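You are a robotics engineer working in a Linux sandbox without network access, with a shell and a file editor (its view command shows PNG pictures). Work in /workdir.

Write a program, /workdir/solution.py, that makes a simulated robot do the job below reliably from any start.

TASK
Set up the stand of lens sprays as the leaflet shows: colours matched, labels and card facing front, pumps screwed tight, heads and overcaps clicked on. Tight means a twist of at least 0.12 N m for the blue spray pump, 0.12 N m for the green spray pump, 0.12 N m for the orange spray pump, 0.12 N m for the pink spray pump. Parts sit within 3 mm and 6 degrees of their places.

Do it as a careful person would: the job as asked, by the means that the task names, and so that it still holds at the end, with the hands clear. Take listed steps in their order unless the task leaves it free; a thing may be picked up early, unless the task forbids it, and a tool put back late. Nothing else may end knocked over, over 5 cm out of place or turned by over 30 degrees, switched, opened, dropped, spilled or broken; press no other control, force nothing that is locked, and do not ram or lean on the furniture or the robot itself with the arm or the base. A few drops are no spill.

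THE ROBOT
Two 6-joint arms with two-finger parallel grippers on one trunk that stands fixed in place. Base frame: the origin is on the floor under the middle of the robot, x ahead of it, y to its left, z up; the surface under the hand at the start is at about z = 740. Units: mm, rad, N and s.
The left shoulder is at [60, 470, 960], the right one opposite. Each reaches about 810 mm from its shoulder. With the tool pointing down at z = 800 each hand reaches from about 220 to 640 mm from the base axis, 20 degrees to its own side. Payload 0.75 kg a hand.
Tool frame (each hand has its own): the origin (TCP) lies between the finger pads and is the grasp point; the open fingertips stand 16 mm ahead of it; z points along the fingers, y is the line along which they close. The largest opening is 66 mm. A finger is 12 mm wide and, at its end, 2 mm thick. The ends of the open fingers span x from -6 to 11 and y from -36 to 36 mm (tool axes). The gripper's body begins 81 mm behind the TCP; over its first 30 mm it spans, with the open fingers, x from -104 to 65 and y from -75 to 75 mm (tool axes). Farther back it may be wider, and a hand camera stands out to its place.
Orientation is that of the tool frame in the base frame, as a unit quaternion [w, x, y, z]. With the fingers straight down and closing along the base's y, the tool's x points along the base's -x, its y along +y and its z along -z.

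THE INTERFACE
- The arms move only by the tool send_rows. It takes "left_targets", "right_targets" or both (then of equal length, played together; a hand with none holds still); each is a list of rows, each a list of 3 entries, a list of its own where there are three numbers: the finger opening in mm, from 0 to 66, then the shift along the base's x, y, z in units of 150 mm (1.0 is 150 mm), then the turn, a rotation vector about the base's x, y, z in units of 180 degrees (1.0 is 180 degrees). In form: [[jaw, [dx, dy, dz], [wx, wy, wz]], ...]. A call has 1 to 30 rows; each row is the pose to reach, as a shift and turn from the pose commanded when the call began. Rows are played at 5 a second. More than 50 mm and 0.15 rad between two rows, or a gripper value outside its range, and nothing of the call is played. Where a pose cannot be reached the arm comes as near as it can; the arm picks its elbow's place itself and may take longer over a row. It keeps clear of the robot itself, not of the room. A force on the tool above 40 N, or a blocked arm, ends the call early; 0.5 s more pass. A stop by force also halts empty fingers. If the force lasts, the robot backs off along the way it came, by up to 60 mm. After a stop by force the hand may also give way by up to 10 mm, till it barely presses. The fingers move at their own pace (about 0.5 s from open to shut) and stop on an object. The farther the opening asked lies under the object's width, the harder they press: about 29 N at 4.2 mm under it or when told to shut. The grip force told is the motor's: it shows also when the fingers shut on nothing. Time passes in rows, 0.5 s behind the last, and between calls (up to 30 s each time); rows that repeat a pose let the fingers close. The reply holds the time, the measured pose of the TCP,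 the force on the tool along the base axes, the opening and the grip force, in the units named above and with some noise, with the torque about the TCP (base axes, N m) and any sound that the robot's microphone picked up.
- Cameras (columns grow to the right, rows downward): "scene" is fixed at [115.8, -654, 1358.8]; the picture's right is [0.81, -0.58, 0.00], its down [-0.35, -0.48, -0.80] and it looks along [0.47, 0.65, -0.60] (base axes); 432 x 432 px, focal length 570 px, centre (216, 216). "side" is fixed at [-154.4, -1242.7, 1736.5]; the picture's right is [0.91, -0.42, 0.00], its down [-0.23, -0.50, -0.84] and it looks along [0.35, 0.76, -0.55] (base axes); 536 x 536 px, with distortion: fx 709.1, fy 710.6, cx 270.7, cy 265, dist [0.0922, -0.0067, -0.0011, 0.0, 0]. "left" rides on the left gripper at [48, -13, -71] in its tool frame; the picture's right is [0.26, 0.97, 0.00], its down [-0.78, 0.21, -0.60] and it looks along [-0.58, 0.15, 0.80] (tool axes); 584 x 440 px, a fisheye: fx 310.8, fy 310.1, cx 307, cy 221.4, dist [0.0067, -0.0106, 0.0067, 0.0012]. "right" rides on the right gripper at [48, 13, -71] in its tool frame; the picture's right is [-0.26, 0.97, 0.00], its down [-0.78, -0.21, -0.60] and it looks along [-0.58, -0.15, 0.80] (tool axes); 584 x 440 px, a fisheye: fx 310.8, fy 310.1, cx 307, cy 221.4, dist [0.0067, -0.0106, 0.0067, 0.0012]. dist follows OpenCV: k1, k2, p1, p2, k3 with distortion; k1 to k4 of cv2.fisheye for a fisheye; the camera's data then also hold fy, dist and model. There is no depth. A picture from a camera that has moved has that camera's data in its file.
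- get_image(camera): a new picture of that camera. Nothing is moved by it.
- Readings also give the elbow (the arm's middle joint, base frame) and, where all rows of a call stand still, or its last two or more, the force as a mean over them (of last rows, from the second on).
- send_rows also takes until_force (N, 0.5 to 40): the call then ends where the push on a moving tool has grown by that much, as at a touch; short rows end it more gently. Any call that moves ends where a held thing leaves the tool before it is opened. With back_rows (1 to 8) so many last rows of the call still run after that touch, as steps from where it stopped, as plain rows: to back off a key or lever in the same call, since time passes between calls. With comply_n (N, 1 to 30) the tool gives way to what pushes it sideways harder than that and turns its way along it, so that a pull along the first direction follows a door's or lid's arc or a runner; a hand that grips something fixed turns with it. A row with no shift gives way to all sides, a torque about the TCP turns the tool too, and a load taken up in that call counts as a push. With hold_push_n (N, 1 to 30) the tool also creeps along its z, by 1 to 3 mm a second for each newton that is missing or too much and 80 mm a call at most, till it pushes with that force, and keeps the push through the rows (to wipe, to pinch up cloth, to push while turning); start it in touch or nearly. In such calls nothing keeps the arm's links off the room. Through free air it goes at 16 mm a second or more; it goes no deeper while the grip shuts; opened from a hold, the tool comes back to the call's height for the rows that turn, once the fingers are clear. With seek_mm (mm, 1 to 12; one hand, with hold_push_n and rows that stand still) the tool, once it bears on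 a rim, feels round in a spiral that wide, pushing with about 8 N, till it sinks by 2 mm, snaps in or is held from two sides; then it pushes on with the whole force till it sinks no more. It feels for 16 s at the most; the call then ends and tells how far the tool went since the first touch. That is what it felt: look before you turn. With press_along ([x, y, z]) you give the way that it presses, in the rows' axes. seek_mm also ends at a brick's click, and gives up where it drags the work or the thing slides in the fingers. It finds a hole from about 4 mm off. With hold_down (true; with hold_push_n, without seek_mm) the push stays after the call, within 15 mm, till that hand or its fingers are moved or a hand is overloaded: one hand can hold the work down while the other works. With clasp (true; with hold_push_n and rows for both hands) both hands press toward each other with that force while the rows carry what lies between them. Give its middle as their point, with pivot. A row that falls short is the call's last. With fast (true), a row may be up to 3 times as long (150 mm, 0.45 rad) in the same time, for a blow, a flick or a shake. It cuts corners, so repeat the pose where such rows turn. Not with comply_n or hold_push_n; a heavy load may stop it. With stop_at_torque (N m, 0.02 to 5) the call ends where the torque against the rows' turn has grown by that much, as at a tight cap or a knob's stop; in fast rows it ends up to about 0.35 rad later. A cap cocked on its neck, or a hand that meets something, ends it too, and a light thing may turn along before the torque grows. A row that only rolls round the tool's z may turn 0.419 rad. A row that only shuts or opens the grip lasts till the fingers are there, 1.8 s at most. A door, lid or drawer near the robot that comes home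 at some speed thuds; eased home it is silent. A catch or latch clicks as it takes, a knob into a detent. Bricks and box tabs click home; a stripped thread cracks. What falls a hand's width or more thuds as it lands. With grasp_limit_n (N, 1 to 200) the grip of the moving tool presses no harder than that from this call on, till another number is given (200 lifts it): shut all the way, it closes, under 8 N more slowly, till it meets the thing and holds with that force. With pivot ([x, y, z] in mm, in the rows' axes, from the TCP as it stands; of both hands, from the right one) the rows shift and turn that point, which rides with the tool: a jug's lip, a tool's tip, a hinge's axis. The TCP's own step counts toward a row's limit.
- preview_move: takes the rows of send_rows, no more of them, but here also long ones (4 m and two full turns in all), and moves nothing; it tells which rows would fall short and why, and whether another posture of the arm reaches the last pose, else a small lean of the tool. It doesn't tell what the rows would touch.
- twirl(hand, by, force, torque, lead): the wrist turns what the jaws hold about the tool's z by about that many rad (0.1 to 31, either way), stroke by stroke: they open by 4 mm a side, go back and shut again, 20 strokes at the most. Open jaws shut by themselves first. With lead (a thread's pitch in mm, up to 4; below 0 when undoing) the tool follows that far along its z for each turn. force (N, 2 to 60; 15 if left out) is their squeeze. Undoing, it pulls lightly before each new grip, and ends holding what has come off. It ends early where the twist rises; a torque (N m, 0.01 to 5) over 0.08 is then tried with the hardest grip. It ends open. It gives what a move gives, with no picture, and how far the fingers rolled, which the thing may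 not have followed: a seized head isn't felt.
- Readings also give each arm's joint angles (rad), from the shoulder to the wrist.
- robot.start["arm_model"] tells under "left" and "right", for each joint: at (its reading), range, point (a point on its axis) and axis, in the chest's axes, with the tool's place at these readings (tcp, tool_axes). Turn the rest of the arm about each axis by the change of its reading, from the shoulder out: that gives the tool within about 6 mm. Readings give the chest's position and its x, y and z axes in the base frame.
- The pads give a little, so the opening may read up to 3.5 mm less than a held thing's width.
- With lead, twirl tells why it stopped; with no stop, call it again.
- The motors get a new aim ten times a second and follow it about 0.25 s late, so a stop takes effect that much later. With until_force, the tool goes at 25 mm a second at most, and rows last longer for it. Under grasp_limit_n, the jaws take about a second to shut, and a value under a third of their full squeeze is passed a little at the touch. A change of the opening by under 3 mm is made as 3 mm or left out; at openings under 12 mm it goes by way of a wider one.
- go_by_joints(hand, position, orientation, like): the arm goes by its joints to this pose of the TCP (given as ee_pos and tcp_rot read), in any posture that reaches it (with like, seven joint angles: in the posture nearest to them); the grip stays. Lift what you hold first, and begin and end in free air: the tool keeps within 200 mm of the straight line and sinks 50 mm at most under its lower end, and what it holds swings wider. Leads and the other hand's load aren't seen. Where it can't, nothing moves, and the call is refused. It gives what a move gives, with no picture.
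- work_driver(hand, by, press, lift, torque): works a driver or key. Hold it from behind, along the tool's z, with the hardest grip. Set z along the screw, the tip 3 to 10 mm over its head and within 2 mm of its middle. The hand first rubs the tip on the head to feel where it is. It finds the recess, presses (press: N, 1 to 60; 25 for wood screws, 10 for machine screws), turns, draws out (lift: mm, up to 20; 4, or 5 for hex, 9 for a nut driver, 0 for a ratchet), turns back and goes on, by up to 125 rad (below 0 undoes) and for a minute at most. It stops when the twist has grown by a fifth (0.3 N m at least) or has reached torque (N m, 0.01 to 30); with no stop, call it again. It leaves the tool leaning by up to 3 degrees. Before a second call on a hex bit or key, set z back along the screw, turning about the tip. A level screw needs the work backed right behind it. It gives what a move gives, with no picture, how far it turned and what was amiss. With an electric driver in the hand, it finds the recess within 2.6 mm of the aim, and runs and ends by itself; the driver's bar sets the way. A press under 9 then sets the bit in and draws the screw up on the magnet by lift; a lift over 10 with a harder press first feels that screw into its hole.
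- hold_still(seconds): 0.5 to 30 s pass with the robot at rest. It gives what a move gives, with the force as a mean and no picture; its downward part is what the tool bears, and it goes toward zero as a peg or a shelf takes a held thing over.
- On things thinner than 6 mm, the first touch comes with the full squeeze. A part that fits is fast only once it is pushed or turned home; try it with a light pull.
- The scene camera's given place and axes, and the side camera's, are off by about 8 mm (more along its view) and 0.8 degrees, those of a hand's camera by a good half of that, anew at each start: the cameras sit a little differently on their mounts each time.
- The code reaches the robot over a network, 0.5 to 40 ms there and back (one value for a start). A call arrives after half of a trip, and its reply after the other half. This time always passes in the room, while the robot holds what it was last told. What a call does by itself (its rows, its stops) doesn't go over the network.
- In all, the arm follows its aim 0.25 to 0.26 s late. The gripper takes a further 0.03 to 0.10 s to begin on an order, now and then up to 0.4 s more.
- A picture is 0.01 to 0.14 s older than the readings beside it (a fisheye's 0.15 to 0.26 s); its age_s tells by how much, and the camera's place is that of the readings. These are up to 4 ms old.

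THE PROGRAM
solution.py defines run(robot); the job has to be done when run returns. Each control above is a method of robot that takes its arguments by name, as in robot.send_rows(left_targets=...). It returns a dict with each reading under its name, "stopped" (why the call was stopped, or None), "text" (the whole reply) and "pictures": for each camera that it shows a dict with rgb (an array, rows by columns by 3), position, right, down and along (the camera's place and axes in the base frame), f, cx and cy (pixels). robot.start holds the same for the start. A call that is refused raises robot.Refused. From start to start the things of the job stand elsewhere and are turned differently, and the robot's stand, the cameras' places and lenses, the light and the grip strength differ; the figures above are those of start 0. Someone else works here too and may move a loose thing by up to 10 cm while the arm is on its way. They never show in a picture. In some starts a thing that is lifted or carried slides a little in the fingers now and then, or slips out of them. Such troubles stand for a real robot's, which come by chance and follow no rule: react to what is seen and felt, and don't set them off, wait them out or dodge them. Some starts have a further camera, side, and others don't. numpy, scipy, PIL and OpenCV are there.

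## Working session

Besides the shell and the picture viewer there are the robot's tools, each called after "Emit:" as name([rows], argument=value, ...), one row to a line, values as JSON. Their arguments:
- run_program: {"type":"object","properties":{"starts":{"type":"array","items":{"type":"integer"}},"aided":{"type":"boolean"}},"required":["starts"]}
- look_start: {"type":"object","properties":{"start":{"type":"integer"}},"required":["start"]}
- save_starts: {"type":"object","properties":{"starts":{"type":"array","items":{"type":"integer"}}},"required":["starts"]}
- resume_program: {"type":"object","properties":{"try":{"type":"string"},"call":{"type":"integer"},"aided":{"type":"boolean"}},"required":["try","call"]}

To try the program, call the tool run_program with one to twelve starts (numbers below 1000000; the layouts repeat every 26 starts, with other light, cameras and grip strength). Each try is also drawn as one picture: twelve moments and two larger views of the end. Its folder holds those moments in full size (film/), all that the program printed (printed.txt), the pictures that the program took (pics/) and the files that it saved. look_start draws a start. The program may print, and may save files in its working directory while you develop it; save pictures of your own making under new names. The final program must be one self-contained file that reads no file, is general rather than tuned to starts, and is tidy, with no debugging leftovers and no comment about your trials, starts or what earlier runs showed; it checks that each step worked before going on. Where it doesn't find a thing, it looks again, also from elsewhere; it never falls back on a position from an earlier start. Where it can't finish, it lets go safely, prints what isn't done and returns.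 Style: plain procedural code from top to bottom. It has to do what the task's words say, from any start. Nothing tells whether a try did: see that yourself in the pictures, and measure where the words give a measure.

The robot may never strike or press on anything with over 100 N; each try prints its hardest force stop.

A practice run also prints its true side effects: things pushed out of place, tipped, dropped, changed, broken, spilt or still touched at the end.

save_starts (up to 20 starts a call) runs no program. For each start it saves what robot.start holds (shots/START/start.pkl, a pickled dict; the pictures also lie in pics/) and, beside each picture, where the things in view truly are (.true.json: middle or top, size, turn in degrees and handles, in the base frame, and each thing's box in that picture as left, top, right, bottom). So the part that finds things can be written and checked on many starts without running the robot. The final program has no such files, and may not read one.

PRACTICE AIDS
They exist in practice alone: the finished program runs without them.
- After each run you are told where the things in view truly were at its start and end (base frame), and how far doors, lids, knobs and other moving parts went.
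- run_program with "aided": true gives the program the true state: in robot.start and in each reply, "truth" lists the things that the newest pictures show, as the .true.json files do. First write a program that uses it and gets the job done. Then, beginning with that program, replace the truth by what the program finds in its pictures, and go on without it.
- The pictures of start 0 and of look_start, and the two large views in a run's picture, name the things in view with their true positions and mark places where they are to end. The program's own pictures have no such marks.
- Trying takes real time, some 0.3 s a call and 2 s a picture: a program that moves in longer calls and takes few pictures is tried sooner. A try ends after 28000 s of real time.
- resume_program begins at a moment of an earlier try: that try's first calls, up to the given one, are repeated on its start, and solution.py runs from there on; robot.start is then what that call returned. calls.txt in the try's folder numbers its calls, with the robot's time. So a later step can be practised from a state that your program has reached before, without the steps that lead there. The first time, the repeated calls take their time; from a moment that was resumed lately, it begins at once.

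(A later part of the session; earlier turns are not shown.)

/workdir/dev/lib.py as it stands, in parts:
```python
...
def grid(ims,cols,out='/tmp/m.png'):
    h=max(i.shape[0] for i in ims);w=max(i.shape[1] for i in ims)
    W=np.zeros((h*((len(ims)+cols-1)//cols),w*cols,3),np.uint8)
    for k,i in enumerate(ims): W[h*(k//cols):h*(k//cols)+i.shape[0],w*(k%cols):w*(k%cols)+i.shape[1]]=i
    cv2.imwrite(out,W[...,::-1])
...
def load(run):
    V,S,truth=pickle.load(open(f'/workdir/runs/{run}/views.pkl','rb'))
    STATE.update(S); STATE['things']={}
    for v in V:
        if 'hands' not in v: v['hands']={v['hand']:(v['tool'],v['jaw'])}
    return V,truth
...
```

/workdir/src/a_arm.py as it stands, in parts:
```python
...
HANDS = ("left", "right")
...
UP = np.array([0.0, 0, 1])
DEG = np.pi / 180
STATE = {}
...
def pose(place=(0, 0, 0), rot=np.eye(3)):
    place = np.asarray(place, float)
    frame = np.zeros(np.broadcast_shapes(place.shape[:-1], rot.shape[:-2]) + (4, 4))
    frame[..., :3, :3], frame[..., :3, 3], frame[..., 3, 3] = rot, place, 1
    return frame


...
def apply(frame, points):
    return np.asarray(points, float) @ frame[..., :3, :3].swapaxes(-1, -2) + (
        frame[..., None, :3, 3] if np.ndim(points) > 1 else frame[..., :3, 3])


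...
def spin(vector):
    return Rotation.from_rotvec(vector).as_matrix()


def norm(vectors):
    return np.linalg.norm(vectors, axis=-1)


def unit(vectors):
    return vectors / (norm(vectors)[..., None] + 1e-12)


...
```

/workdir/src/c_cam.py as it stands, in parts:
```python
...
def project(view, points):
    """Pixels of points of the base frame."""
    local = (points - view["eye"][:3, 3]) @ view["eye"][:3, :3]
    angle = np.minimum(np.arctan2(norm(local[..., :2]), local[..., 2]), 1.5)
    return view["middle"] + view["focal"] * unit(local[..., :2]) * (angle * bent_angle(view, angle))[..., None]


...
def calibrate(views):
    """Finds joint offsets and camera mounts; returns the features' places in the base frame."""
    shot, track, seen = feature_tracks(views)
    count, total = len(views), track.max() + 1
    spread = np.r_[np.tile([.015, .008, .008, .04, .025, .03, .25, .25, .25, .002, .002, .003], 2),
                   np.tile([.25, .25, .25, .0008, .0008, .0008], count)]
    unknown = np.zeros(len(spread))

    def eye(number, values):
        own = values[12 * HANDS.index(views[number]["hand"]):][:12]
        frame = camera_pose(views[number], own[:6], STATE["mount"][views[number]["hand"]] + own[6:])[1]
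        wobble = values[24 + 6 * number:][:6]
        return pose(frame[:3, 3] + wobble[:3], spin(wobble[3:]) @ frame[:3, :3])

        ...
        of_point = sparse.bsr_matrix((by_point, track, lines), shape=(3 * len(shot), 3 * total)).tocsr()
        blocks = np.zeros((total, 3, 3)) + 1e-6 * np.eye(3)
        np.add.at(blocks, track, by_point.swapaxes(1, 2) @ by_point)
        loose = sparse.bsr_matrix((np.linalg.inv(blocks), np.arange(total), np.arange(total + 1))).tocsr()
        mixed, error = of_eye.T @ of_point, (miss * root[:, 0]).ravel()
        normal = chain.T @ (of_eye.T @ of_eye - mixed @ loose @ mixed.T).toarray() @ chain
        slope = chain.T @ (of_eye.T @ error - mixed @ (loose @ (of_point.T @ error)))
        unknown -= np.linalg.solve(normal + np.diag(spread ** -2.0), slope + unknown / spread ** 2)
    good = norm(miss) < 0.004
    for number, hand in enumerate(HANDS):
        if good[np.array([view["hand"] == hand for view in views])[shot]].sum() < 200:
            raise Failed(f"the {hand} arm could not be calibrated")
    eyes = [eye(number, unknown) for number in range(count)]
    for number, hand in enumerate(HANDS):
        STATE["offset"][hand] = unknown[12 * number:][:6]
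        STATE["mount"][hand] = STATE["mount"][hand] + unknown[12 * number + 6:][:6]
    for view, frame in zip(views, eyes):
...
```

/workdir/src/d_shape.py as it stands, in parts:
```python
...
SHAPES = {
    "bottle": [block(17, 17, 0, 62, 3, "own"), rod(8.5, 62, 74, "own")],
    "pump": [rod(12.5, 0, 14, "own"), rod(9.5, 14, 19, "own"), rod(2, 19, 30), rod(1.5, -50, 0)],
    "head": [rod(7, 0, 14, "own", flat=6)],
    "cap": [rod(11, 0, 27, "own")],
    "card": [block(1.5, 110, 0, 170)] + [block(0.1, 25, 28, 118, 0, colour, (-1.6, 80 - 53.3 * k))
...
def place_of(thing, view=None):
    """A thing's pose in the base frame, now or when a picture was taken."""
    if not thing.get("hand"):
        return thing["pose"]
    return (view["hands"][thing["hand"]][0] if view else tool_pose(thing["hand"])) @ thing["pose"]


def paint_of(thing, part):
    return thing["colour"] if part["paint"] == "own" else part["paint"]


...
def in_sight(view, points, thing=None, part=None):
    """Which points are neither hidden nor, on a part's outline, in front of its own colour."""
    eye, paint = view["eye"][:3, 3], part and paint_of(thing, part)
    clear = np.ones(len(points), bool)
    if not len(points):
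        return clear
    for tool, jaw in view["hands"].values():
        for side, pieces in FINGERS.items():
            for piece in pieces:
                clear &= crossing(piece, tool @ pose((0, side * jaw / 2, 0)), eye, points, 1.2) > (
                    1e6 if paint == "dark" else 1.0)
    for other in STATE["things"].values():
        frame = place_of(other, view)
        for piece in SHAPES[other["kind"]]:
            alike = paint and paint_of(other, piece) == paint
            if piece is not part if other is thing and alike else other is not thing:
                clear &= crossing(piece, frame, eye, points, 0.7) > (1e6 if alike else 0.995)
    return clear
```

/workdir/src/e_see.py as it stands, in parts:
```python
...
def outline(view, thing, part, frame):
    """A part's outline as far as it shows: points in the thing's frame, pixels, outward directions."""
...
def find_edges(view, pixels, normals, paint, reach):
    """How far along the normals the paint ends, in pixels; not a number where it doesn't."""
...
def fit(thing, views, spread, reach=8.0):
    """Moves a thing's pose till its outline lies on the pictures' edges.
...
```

View /tmp/m.png

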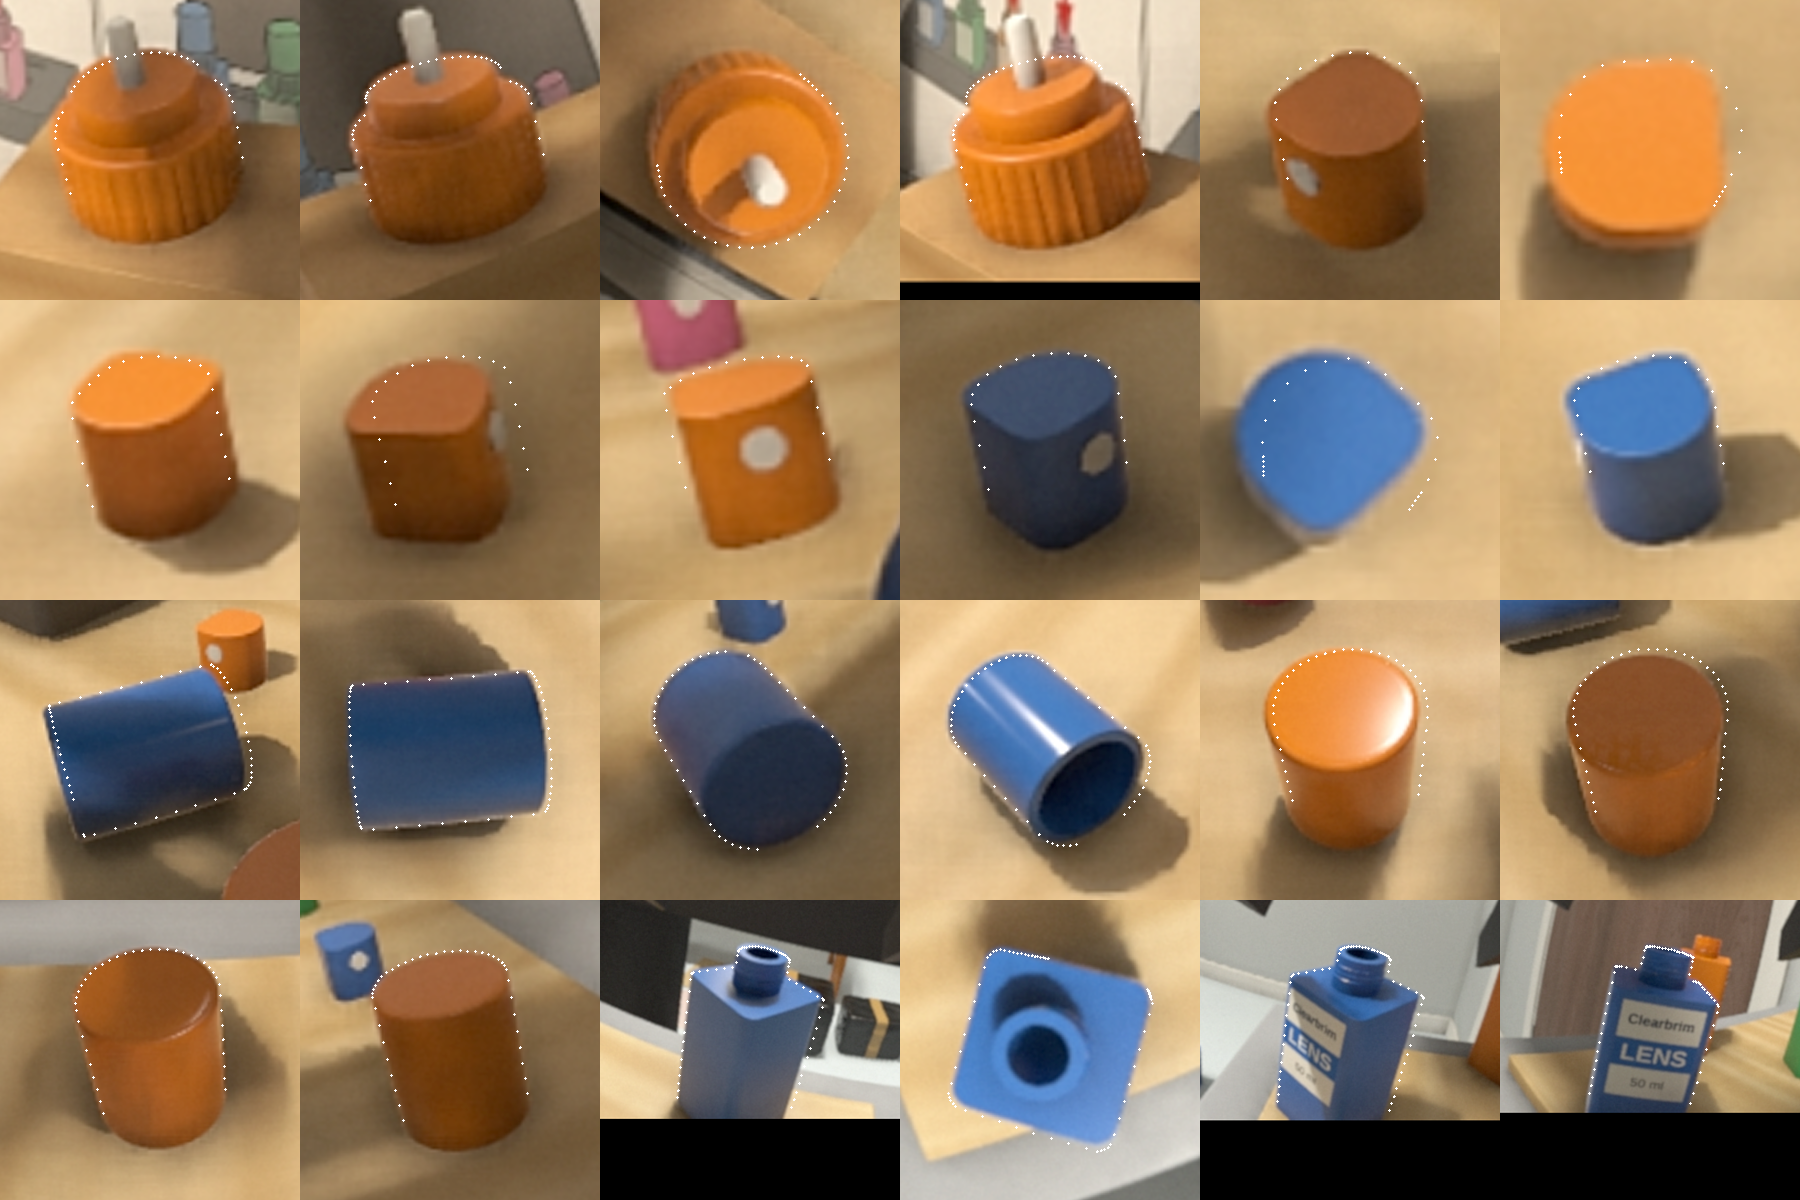

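```bash
cd /workdir && python3 - <<'E'
s=open('src/d_shape.py').read()
s=s.replace('''        frame = place_of(other, view)
        for piece in SHAPES[other["kind"]]:
            alike''','''        frame = place_of(other, view)
        for piece in SHAPES[other["kind"]] if other["kind"] != "mat" else ():
            alike''')
open('src/d_shape.py','w').write(s)
E
cat > /tmp/h.py <<'E'
exec(open('/workdir/dev/lib.py').read())
for run in ('007_start24','007_start2'):
  V,S,truth=pickle.load(open(f'runs/{run}/views.pkl','rb')); STATE.update(S); th=STATE['things']
  for k,t in th.items():
    if k[0] not in('mat','fixtures'): fit(t,V[:22],[2,2,2,0,0,0.1*(k[0]in('bottle','stand','card'))],4)
  for i,v in enumerate(V):
    if i<22: continue
    # camera pose correction from all things in view
    e0=v['eye'].copy(); x=np.zeros(6)
    for reach in (14,8,4,3):
        A=[];b=[]
        for k,t in th.items():
            if k[0] in('mat','fixtures','head'): continue
            for p in SHAPES[k[0]]:
                if not p['paint']: continue
                P,px,n=outline(v,t,p,t['pose'])
                if len(P)<4: continue
                s=find_edges(v,px,n,paint_of(t,p),reach); W=apply(t['pose'],P); ok=np.isfinite(s)
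                J=np.stack([-((project(v,W+.1*a)-px)*n).sum(1)*10 for a in np.eye(3)],1); J=np.c_[J,np.cross(W-v['eye'][:3,3],J)]
                A.append(J[ok]); b.append(s[ok]+J[ok]@x)
        A=np.vstack(A); b=np.concatenate(b)
        for _ in range(4):
            w=1/(1+((b-A@x)/(reach/3))**2)**2; x=np.linalg.solve((A.T*w)@A+np.diag([.3]*3+[1e4]*3),(A.T*w)@b)
        v['eye']=pose(e0[:3,3]+x[:3],spin(x[3:])@e0[:3,:3])
    R=v['hands'][v['hand']][0][:3,:3]; c=v['hands'][v['hand']][0][:3,3]+R[:,2]*30
    print(i,v['hand'][0],v['of'][0][:4],v['q'].round(1),'err at tip',(R.T@(x[:3]+np.cross(x[3:],c-e0[:3,3]))).round(1),'rot',(R.T@x[3:]/DEG).round(1),len(b))
E
python3 /tmp/h.py
```

```text
22 r pump [ 0.6  0.7  1.2  0.1  0.3 -0. ] err at tip [ 0.1 -0.8 -0.3] rot [-0.7  0.8  0.2] 256
23 r pump [ 0.9  1.1  0.7 -1.1  1.1  1.6] err at tip [ 0.4 -0.4 -0.7] rot [-0.2  0.1 -0. ] 170
24 r pump [0.6 1.  0.7 0.1 1.1 2.9] err at tip [ 0.  -0.8 -0.5] rot [0.  0.2 0. ] 312
25 r pump [ 0.4  0.8  1.3  1.4  0.5 -1.7] err at tip [-0.8 -0.2  1.3] rot [-0.9  0.2 -0.2] 340
26 r head [ 0.5  0.6  1.7  0.4  0.5 -0.8] err at tip [-0.3 -1.3 -2.7] rot [-1.1  0.5 -0. ] 409
27 r head [ 0.6  0.7  1.4  0.   1.1 -2.7] err at tip [-0.2 -1.4 -0.7] rot [-0.3  0.6 -0. ] 202
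28 r head [ 0.3  1.1  0.8  0.8  1.7 -2.1] err at tip [ 0.1 -0.6  0.4] rot [-0.2  0.2  0. ] 376
29 r head [ 0.9  1.   0.9 -0.7  1.6  2.1] err at tip [-0.8 -1.7  0. ] rot [-0.1  0.   0.3] 127
30 r head [ 0.9  0.6  2.  -1.8  0.8  2.6] err at tip [-0.9  0.1  0.2] rot [-0.2 -0.   0.4] 238
31 r head [ 0.7  0.6  1.8 -0.9  0.7  1.9] err at tip [-0.6 -0.5 -0.4] rot [-0.1  0.2  0.1] 103
32 r head [0.5 0.6 1.5 0.  1.  2.6] err at tip [ 0.6 -0.7 -1.8] rot [-0.7  0.4 -0.5] 171
33 r head [ 0.2  0.5  1.8  0.9  0.8 -1.8] err at tip [-0.3 -0.8 -1.3] rot [-0.   0.2 -0.4] 806
34 r cap [ 0.5  0.5  2.   1.4  0.3 -1.8] err at tip [-1.3 -0.7  0.6] rot [-0.6 -0.3 -0.2] 475
35 r cap [0.6 0.6 1.6 0.  0.9 2.5] err at tip [ 0.9 -1.  -1.1] rot [-0.8  0.7  0. ] 149
36 r cap [ 1.   0.7  1.6 -0.9  1.2  2.2] err at tip [ 0.2 -0.4 -0.5] rot [-0.4  0.2  0.5] 192
37 r cap [ 0.3  0.8  1.3  0.6  1.4 -2.1] err at tip [-0.1 -0.9 -0.4] rot [-0.1  0.2 -0.2] 312
38 r cap [ 0.5  0.7  1.6  0.1  1.1 -2.8] err at tip [ 0.6 -1.2 -1.3] rot [0.3 0.2 0.2] 99
39 r cap [ 0.5  0.5  1.8  0.2  0.6 -0.6] err at tip [-0.6 -0.7 -0.9] rot [ 0.1 -0.2 -0.1] 485
40 r cap [ 0.7  0.6  1.6 -0.4  1.1  2.2] err at tip [ 0.3 -0.5 -0.5] rot [ 0.   0.4 -0.1] 87
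41 r cap [ 0.9  0.4  2.2 -1.4  0.8  2.4] err at tip [-0.5 -0.3 -0.3] rot [0.  0.  0.4] 168
42 r stan [ 0.9  0.7  1.6 -1.3  0.3  1.6] err at tip [-1.2 -1.1 -0.3] rot [-0.2  0.1  0.4] 219
43 r stan [0.7 0.8 1.3 0.2 0.7 2.7] err at tip [ 1.  -1.4 -1.1] rot [-0.3  0.5 -0.1] 203
44 r stan [ 0.5  0.9  1.1  1.   1.  -1.7] err at tip [-1.3 -0.7 -0.8] rot [-0.4  0.1 -0. ] 439
45 r stan [ 0.9  1.1  0.6 -0.6  1.3  1.5] err at tip [-0.4 -1.2 -2.1] rot [-0.3 -0.2  0. ] 272
46 l stan [ 0.7  0.7  1.5  0.3  0.4 -0.4] err at tip [-0.1  1.7 -0.3] rot [-0.3 -0.1  0.3] 390
47 l stan [0.5 0.8 1.2 0.4 0.9 1.9] err at tip [ 0.3 -2.  -1.7] rot [-0.   0.5 -0.3] 185
48 l stan [ 0.9  0.9  1.  -0.7  1.2  1.5] err at tip [-2.5  0.4  2.1] rot [-0.1 -0.2  0. ] 362
49 l stan [ 0.5  1.   0.9  0.7  1.2 -1.7] err at tip [-2.   1.3 -1.1] rot [-0.1 -0.1 -0.1] 253
50 l bott [ 0.4  0.8  1.3  0.3  1.8 -2.8] err at tip [ 0.4 -0.7 -2.3] rot [ 0.1 -0.  -0. ] 42
51 l bott [ 0.6  0.6  1.5  0.   1.5 -0. ] err at tip [ 1.  -0.1 -2.2] rot [0.2 0.8 0. ] 198
52 l bott [ 0.9  0.7  1.5 -0.5  1.6  2.5] err at tip [-0.2 -1.5 -1. ] rot [-0.3  0.1  0.1] 142
53 l bott [ 1.2  0.5  2.  -1.1  1.3  2.5] err at tip [ 1.  -0.5 -2.6] rot [-0.3  0.3 -0.5] 348
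54 l card [ 0.6  0.6  1.6 -1.4  0.7  1.8] err at tip [ 0.2 -0.6 -0.3] rot [-0.3  0.2  0.2] 87
55 l card [ 0.5  0.7  1.1 -0.3  1.1 -2.4] err at tip [ 1.  -0.5  0.5] rot [-0.1  0.3  0.1] 223
56 l card [ 0.1  0.9  0.9  0.9  1.3 -1.6] err at tip [ 1.9 -0.8  0.3] rot [ 0.1 -0.1 -0.6] 410
22 r pump [ 0.6  0.7  1.4  0.6  0.3 -0.7] err at tip [-0.1 -1.1  0.5] rot [-0.6  0.4 -0. ] 282
23 r pump [ 1.   1.   1.  -1.2  1.1  1.7] err at tip [-0.5 -0.4  1.3] rot [ 0.2  0.5 -0. ] 168
24 r pump [ 0.8  1.   0.7 -0.3  1.2 -2.2] err at tip [ 0.9 -1.3 -0.7] rot [ 0.1  0.3 -0.1] 214
25 r pump [ 0.8  0.9  0.7 -0.3  1.2 -2.2] err at tip [ 0.6 -1.3 -0.6] rot [ 0.1  0.2 -0. ] 210
26 r head [ 0.6  1.   0.8  0.1  1.7 -2.8] err at tip [ 0.6 -0.9 -1.3] rot [ 0.1  0.6 -0. ] 231
27 r head [ 0.6  0.6  1.8  0.3  0.4 -0.5] err at tip [ 0.  -1.4 -0.1] rot [-0.2  0.  -0.1] 255
28 r head [ 0.8  0.7  1.4 -0.5  1.2  1.9] err at tip [ 0.5 -0.4 -1.2] rot [-0.3 -0.7  0.1] 173
29 r head [ 1.1  0.7  1.7 -1.3  1.1  2.4] err at tip [ 0.4 -0.2  0. ] rot [-0.1  0.1  0.5] 199
30 r head [ 0.4  0.7  1.4  0.7  1.2 -2. ] err at tip [-0.4 -1.1 -0.5] rot [ 0.3  0.  -0.4] 605
31 r head [ 0.3  0.7  1.4  0.6  1.4 -2.2] err at tip [ 0.1 -1.8 -0.2] rot [ 0.2  0.  -0.2] 469
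32 r head [ 0.7  0.7  1.3 -0.2  1.3 -0.7] err at tip [ 0.1 -0.5 -0.1] rot [-0.  -0.3  0. ] 199
33 r head [ 0.9  0.9  1.2 -0.7  1.6  2.4] err at tip [ 0.4 -0.3 -0.2] rot [ 0.1 -0.   0.2] 132
34 r cap [ 0.9  0.8  1.2 -0.2  1.7  2.8] err at tip [ 1.5 -0.4  0.1] rot [-0.3  0.1  0.2] 163
35 r cap [ 1.   0.4  2.3 -1.5  0.5  2.3] err at tip [ 0.1 -0.4  0.2] rot [-0.  -0.1  0.2] 310
36 r cap [0.7 0.2 2.2 0.1 0.5 2.8] err at tip [ 0.4 -1.3  0.1] rot [ 0.3 -0.3 -0.6] 118
37 r cap [ 1.2  0.7  1.7 -0.7  1.4  2.4] err at tip [ 1.6 -0.8 -0.3] rot [0.  0.1 0.4] 176
38 r cap [ 0.9  0.6  1.8 -0.6  1.1  2.4] err at tip [ 0.8 -0.1 -0. ] rot [-0.2  0.1  0.1] 86
39 r cap [ 0.6  0.5  1.9 -0.   0.8  2.5] err at tip [ 0.8 -1.   0.6] rot [0.1 0.5 0.2] 111
40 r cap [ 0.6  0.4  2.   0.3  0.7 -1.3] err at tip [-0.2 -1.   0.8] rot [ 0.2 -0.2 -0.3] 539
41 r cap [ 0.4  0.9  1.1  0.4  1.8 -2.6] err at tip [ 0.2 -1.   0.3] rot [ 0.2  0.4 -0.3] 357
42 r stan [ 0.5  0.9  1.1  0.9  1.1 -1.8] err at tip [-0.1 -0.7 -0.8] rot [-0.  -0.1 -0.4] 337
43 r stan [ 0.9  0.8  1.1 -0.1  1.  -2.6] err at tip [ 1.8 -1.5 -1.8] rot [0.3 0.4 0.3] 93
44 r stan [ 0.9  0.6  1.5 -0.4  0.4  0.6] err at tip [-1.   0.6 -1.4] rot [-0.1  0.1  0.1] 220
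45 r stan [ 1.2  1.1  0.9 -1.1  1.4  2. ] err at tip [-0.9 -0.  -0.2] rot [-0.2  0.3 -0.1] 268
46 l stan [ 0.6  0.6  1.7  0.7  0.4 -1. ] err at tip [ 1.3 -0.5 -2. ] rot [-0.4  0.1  0.5] 369
47 l stan [ 0.8  0.7  1.4 -0.   0.9 -2.7] err at tip [ 0.6 -0.4 -0.4] rot [0.4 0.4 0.2] 139
48 l stan [ 0.9  0.7  1.4 -0.7  0.9  1.6] err at tip [-1.4 -0.4 -0.3] rot [-0.1  0.1 -0.2] 281
49 l stan [ 0.4  0.8  1.5  1.4  1.  -2.2] err at tip [ 0.5 -1.8 -0.5] rot [-0.2  0.2  0.7] 397
50 l bott [ 0.2  0.7  1.5  0.5  1.6 -2.6] err at tip [ 0.1 -1.1 -0.1] rot [0.2 0.6 0.1] 252
51 l bott [0.5 0.6 1.6 0.1 1.4 0.1] err at tip [ 1.2 -0.1 -0.7] rot [-0.1 -0.1 -0.1] 198
52 l bott [ 0.8  0.7  1.5 -0.4  1.7  2.6] err at tip [-0.5 -0.4 -1.4] rot [-0.4 -0.1  0.1] 121
53 l bott [ 1.1  0.4  2.2 -1.1  1.2  2.6] err at tip [ 1.   0.  -2.2] rot [ 0.4  0.5 -0.5] 236
54 l card [ 0.7  0.4  1.8 -1.4  0.8  2. ] err at tip [ 0.1  0.6 -0.9] rot [-0.4  0.3  0. ] 88
55 l card [ 0.5  0.5  1.4 -0.3  1.  -2.2] err at tip [-2.8 -1.2  1.2] rot [ 0.3  0.2 -0.3] 211
56 l card [ 0.1  0.5  1.5  1.   1.  -1.7] err at tip [-1.2 -2.3 -1.4] rot [-0.5  0.3  0.7] 422
```

```bash
cd /workdir && cat > /tmp/h.py <<'E'
src=open('/workdir/dev/lib.py').read(); exec(src)
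c=open('/workdir/src/c_cam.py').read().replace('.25, .25, .25, .002, .002, .003','3,3,3,.01,.01,.01').replace('    good = norm(miss) < 0.004','    good = norm(miss) < 0.004; STATE["u"]=unknown; STATE["n"]=np.bincount(shot,good,count); STATE["res"]=np.median(norm(miss[good]))').replace('[.25, .25, .25, .0008, .0008, .0008]','[.6,.6,.6,.002,.002,.002]')
exec(c)
run=sys.argv[1]
V,S,truth=pickle.load(open(f'runs/{run}/views.pkl','rb')); STATE.update(S); th=STATE['things']
o={h:STATE['offset'][h].copy() for h in HANDS}; m={h:STATE['mount'][h].copy() for h in HANDS}
t=time.time(); calibrate(V); print(time.time()-t,STATE['res'])
for h in HANDS: print(h,(STATE['offset'][h]-o[h])/DEG,(STATE['mount'][h]-m[h])*[1,1,1,57,57,57])
for i,(v,w,n) in enumerate(zip(V,STATE['u'][24:].reshape(-1,6),STATE['n'])):
    R=v['hands'][v['hand']][0][:3,:3]
    print(i,v['hand'][0],v['q'].round(1),(w[:3]).round(1),(R.T@w[3:]/DEG).round(2),int(n))
E
python3 /tmp/h.py 007_start24 > /tmp/a.txt & python3 /tmp/h.py 007_start2 > /tmp/b.txt; wait; cat /tmp/a.txt; head -3 /tmp/b.txt
```

```text
33.23006510734558 0.0005274226747016574
left [-0.12 -0.07  0.03 -0.01 -0.04 -0.41] [ 0.4  -0.71 -0.74 -0.01  0.1  -0.3 ]
right [ 0.05 -0.   -0.14  0.03  0.19  0.21] [-0.57 -0.09 -0.28 -0.03  0.07 -0.13]
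0 l [ 0.5 -0.1  2.1  0.1  1.3  0.4] [0.1 0.1 0.1] [-0.   -0.03 -0.02] 38
1 l [ 0.3  0.1  1.9  0.1  1.  -0.8] [-0.1 -0.1 -0.1] [ 0.02 -0.01 -0.02] 99
2 l [0.5 0.2 1.8 0.1 0.6 0.3] [-0.2  0.1 -0. ] [-0.02  0.05  0.07] 132
3 l [ 0.9  0.5  1.2 -0.4  1.   0.2] [-0.3 -0.3 -0.3] [ 0.09 -0.05  0.04] 241
4 l [ 1.   0.7  0.9 -0.1  1.2  0.2] [ 0.2 -0.4 -0.3] [-0.05  0.06  0.07] 192
5 l [0.9 0.8 0.8 0.  1.6 0.9] [-0.3 -0.2  0.4] [ 0.03  0.02 -0.03] 131
6 l [ 1.1  0.1  1.6 -0.2  1.3  0.9] [-0.1 -0.   0.2] [-0.02 -0.07  0.06] 192
7 l [1.1 0.7 0.9 0.2 1.7 0.1] [-0.   0.1 -0.1] [-0.01  0.03 -0.02] 9
8 l [ 0.7  0.4  1.5 -0.1  1.2  1.5] [ 0.1 -0.1  0.2] [ 0.04 -0.    0.  ] 8
9 l [ 0.8 -0.1  2.3 -0.3  0.4  0.6] [0.1 0.2 0. ] [ 0.   -0.02 -0.15] 193
10 l [0.5 0.3 1.4 0.  1.6 0.5] [ 0.   0.2 -0.1] [-0.01  0.02 -0.05] 35
11 r [ 0.4 -0.1  2.1  0.1  1.3  0.4] [0.1 0.1 0.2] [ 0.02 -0.07 -0.02] 51
12 r [ 0.2  0.   2.   0.1  1.  -0.8] [-0.2 -0.   0.1] [ 0.    0.01 -0.  ] 120
13 r [0.4 0.1 1.8 0.2 0.6 0.1] [-0.3 -0.  -0.2] [ 0.08  0.05 -0.06] 168
14 r [ 0.9  0.4  1.4 -0.4  0.9  0.2] [-0.4  0.  -0.1] [-0.11 -0.02  0.12] 176
15 r [ 1.   0.6  1.1 -0.1  1.1  0.2] [ 0.2 -0.1  0.2] [ 0.07 -0.02 -0.03] 106
16 r [0.9 0.7 1.  0.  1.6 0.8] [0.1 0.4 0.3] [-0.13 -0.12 -0.1 ] 107
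17 r [ 1.1  0.   1.7 -0.3  1.3  0.9] [ 0.1  0.4 -0.2] [ 0.03  0.05 -0.14] 255
18 r [1.1 0.6 1.1 0.2 1.6 0.1] [0.2 0.  0. ] [ 0.01 -0.02  0.02] 9
19 r [ 0.7  0.3  1.7 -0.1  1.1  1.5] [0.  0.1 0. ] [ 0.02 -0.02 -0.09] 98
20 r [ 0.7 -0.2  2.4 -0.2  0.4  0.4] [0.1 0.2 0.2] [-0.04 -0.07  0.02] 245
21 r [0.4 0.2 1.5 0.  1.5 0.4] [-0.1 -0.3  0. ] [0.04 0.02 0.03] 74
22 r [ 0.6  0.7  1.2  0.1  0.3 -0. ] [-0.1 -0.3 -0.3] [0.03 0.09 0.  ] 103
23 r [ 0.9  1.1  0.7 -1.1  1.1  1.6] [-0.1  0.2 -0.4] [-0.06  0.03 -0.04] 111
24 r [0.6 1.  0.7 0.1 1.1 2.9] [0. 0. 0.] [0. 0. 0.] 0
25 r [ 0.4  0.8  1.3  1.4  0.5 -1.7] [-0.1  0.4 -0.3] [-0.07  0.04 -0.11] 85
26 r [ 0.5  0.6  1.7  0.4  0.5 -0.8] [ 0.1 -0.1  0.3] [ 0.03 -0.05 -0.  ] 52
27 r [ 0.6  0.7  1.4  0.   1.1 -2.7] [ 0.  0. -0.] [-0.01  0.01  0.01] 3
28 r [ 0.3  1.1  0.8  0.8  1.7 -2.1] [-0.  -0.  -0.3] [-0.02  0.09  0.02] 19
29 r [ 0.9  1.   0.9 -0.7  1.6  2.1] [-0.1 -0.3  0.1] [ 0.11 -0.07 -0.  ] 113
30 r [ 0.9  0.6  2.  -1.8  0.8  2.6] [ 0.1 -0.1 -0.2] [0.05 0.03 0.08] 176
31 r [ 0.7  0.6  1.8 -0.9  0.7  1.9] [-0.  -0.2  0.5] [ 0.02 -0.06 -0.02] 134
32 r [0.5 0.6 1.5 0.  1.  2.6] [ 0. -0. -0.] [-0.01  0.01 -0.  ] 1
33 r [ 0.2  0.5  1.8  0.9  0.8 -1.8] [-0.2  0.2 -0.1] [-0.05  0.09 -0.07] 54
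34 r [ 0.5  0.5  2.   1.4  0.3 -1.8] [-0.1  0.1 -0. ] [-0.03  0.02 -0.09] 76
35 r [0.6 0.6 1.6 0.  0.9 2.5] [-0.1 -0.   0.1] [ 0.   -0.01  0.01] 6
36 r [ 1.   0.7  1.6 -0.9  1.2  2.2] [ 0.  -0.  -0.1] [-0.07  0.12  0.09] 228
37 r [ 0.3  0.8  1.3  0.6  1.4 -2.1] [ 0.  -0.1 -0. ] [-0.04 -0.05  0.02] 18
38 r [ 0.5  0.7  1.6  0.1  1.1 -2.8] [0. 0. 0.] [ 0.01 -0.    0.  ] 4
39 r [ 0.5  0.5  1.8  0.2  0.6 -0.6] [-0.1  0.3  0.5] [ 0.02 -0.08 -0.  ] 30
40 r [ 0.7  0.6  1.6 -0.4  1.1  2.2] [-0. -0.  0.] [-0.01 -0.03  0.08] 47
41 r [ 0.9  0.4  2.2 -1.4  0.8  2.4] [ 0.3 -0.4 -0.2] [0.08 0.06 0.1 ] 202
42 r [ 0.9  0.7  1.6 -1.3  0.3  1.6] [ 0.1 -0.3 -0.5] [-0.04  0.07  0.16] 132
43 r [0.7 0.8 1.3 0.2 0.7 2.7] [0. 0. 0.] [0. 0. 0.] 0
44 r [ 0.5  0.9  1.1  1.   1.  -1.7] [0.2 0.1 0.3] [ 0.04 -0.05  0.02] 39
45 r [ 0.9  1.1  0.6 -0.6  1.3  1.5] [ 0.1 -0.2  0.2] [ 0.05 -0.02  0.01] 88
46 l [ 0.7  0.7  1.5  0.3  0.4 -0.4] [ 0.4  0.1 -0. ] [-0.06  0.05 -0.  ] 78
47 l [0.5 0.8 1.2 0.4 0.9 1.9] [0. 0. 0.] [0. 0. 0.] 0
48 l [ 0.9  0.9  1.  -0.7  1.2  1.5] [ 0.1 -0.   0.2] [-0.   -0.03  0.02] 73
49 l [ 0.5  1.   0.9  0.7  1.2 -1.7] [ 0.  -0.   0.1] [-0.02 -0.02  0.01] 3
50 l [ 0.4  0.8  1.3  0.3  1.8 -2.8] [0. 0. 0.] [0. 0. 0.] 0
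51 l [ 0.6  0.6  1.5  0.   1.5 -0. ] [0. 0. 0.] [0. 0. 0.] 0
52 l [ 0.9  0.7  1.5 -0.5  1.6  2.5] [ 0. -0. -0.] [0.02 0.   0.01] 1
53 l [ 1.2  0.5  2.  -1.1  1.3  2.5] [0. 0. 0.] [0. 0. 0.] 0
54 l [ 0.6  0.6  1.6 -1.4  0.7  1.8] [ 0.1  0.2 -0.1] [-0.01  0.01 -0.  ] 17
55 l [ 0.5  0.7  1.1 -0.3  1.1 -2.4] [0. 0. 0.] [0. 0. 0.] 0
56 l [ 0.1  0.9  0.9  0.9  1.3 -1.6] [0. 0. 0.] [0. 0. 0.] 0
35.41325807571411 0.0005161589765843582
left [ 0.04  0.07 -0.15 -0.14  0.03 -0.16] [-0.02  0.02 -0.16  0.11  0.09 -0.1 ]
right [-0.11 -0.06  0.01  0.04  0.06  0.09] [ 0.23 -0.15 -0.05  0.02 -0.02 -0.12]
```

```bash
cd /workdir && cat >> dev/lib.py <<'E'
def plane_view(v,origin,ex,ey,half,res,step,gamma=.8):
    hx,hy=half
    U,W=np.meshgrid(np.arange(-hx,hx,res),np.arange(-hy,hy,res))
    P=origin+U[...,None]*np.asarray(ex,float)-W[...,None]*np.asarray(ey,float)
    im=cv2.remap(v['rgb'],project(v,P).astype(np.float32),None,cv2.INTER_CUBIC); im=((im/255.)**gamma*255).astype(np.uint8); o=im.copy()
    for g in np.arange(-(hx//step)*step,hx,step): x=int(round((g+hx)/res)); cv2.line(o,(x,0),(x,9999),(255,255,255) if g else (255,0,0),1)
    for g in np.arange(-(hy//step)*step,hy,step): x=int(round((g+hy)/res)); cv2.line(o,(0,x),(9999,x),(255,255,255) if g else (255,0,0),1)
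    return cv2.addWeighted(im,.65,o,.35,0)
def side_view(v,origin,half,res,step,gamma=.8):
    d=unit((origin-v['eye'][:3,3])*(1,1,0)); return plane_view(v,origin,np.cross(d,UP),UP,half,res,step,gamma)
E
cat > /tmp/h.py <<'E'
exec(open('/workdir/dev/lib.py').read())
V,S,truth=pickle.load(open('runs/007_start24/views.pkl','rb')); STATE.update(S); th=STATE['things']
ims=[]
for k,ids in((('head','orange'),(26,27,28,29,30)),(('head','blue'),(32,))):
    for i in ids: ims.append(plane_view(V[i],apply(th[k]['pose'],[0,0,14]),[0,-1,0],[1,0,0],(12,12),.08,2))
t=th['pump','orange']
for i in (22,23,25): ims.append(side_view(V[i],apply(t['pose'],[0,0,14]),(20,20),40/300,2))
ims.append(side_view(V[30],apply(th['head','orange']['pose'],[-7,0,7]),(12,12),.08,2))
ims.append(plane_view(V[24],apply(t['pose'],[0,0,19]),[0,-1,0],[1,0,0],(20,20),40/300,2))
ims.append(side_view(V[53],apply(th['bottle','blue']['pose'],[0,0,62]),(20,20),40/300,2))
grid(ims,6,'/tmp/m.png')
t=th['stand',None]
grid([plane_view(V[i],apply(t['pose'],[0,y,32]),[0,-1,0],[1,0,0],(90,55),.2,5,.45) for i,y in((43,-60),(45,-60),(47,60),(48,60))],2,'/tmp/n.png')
E
python3 /tmp/h.py
```

```text
(no output)
```

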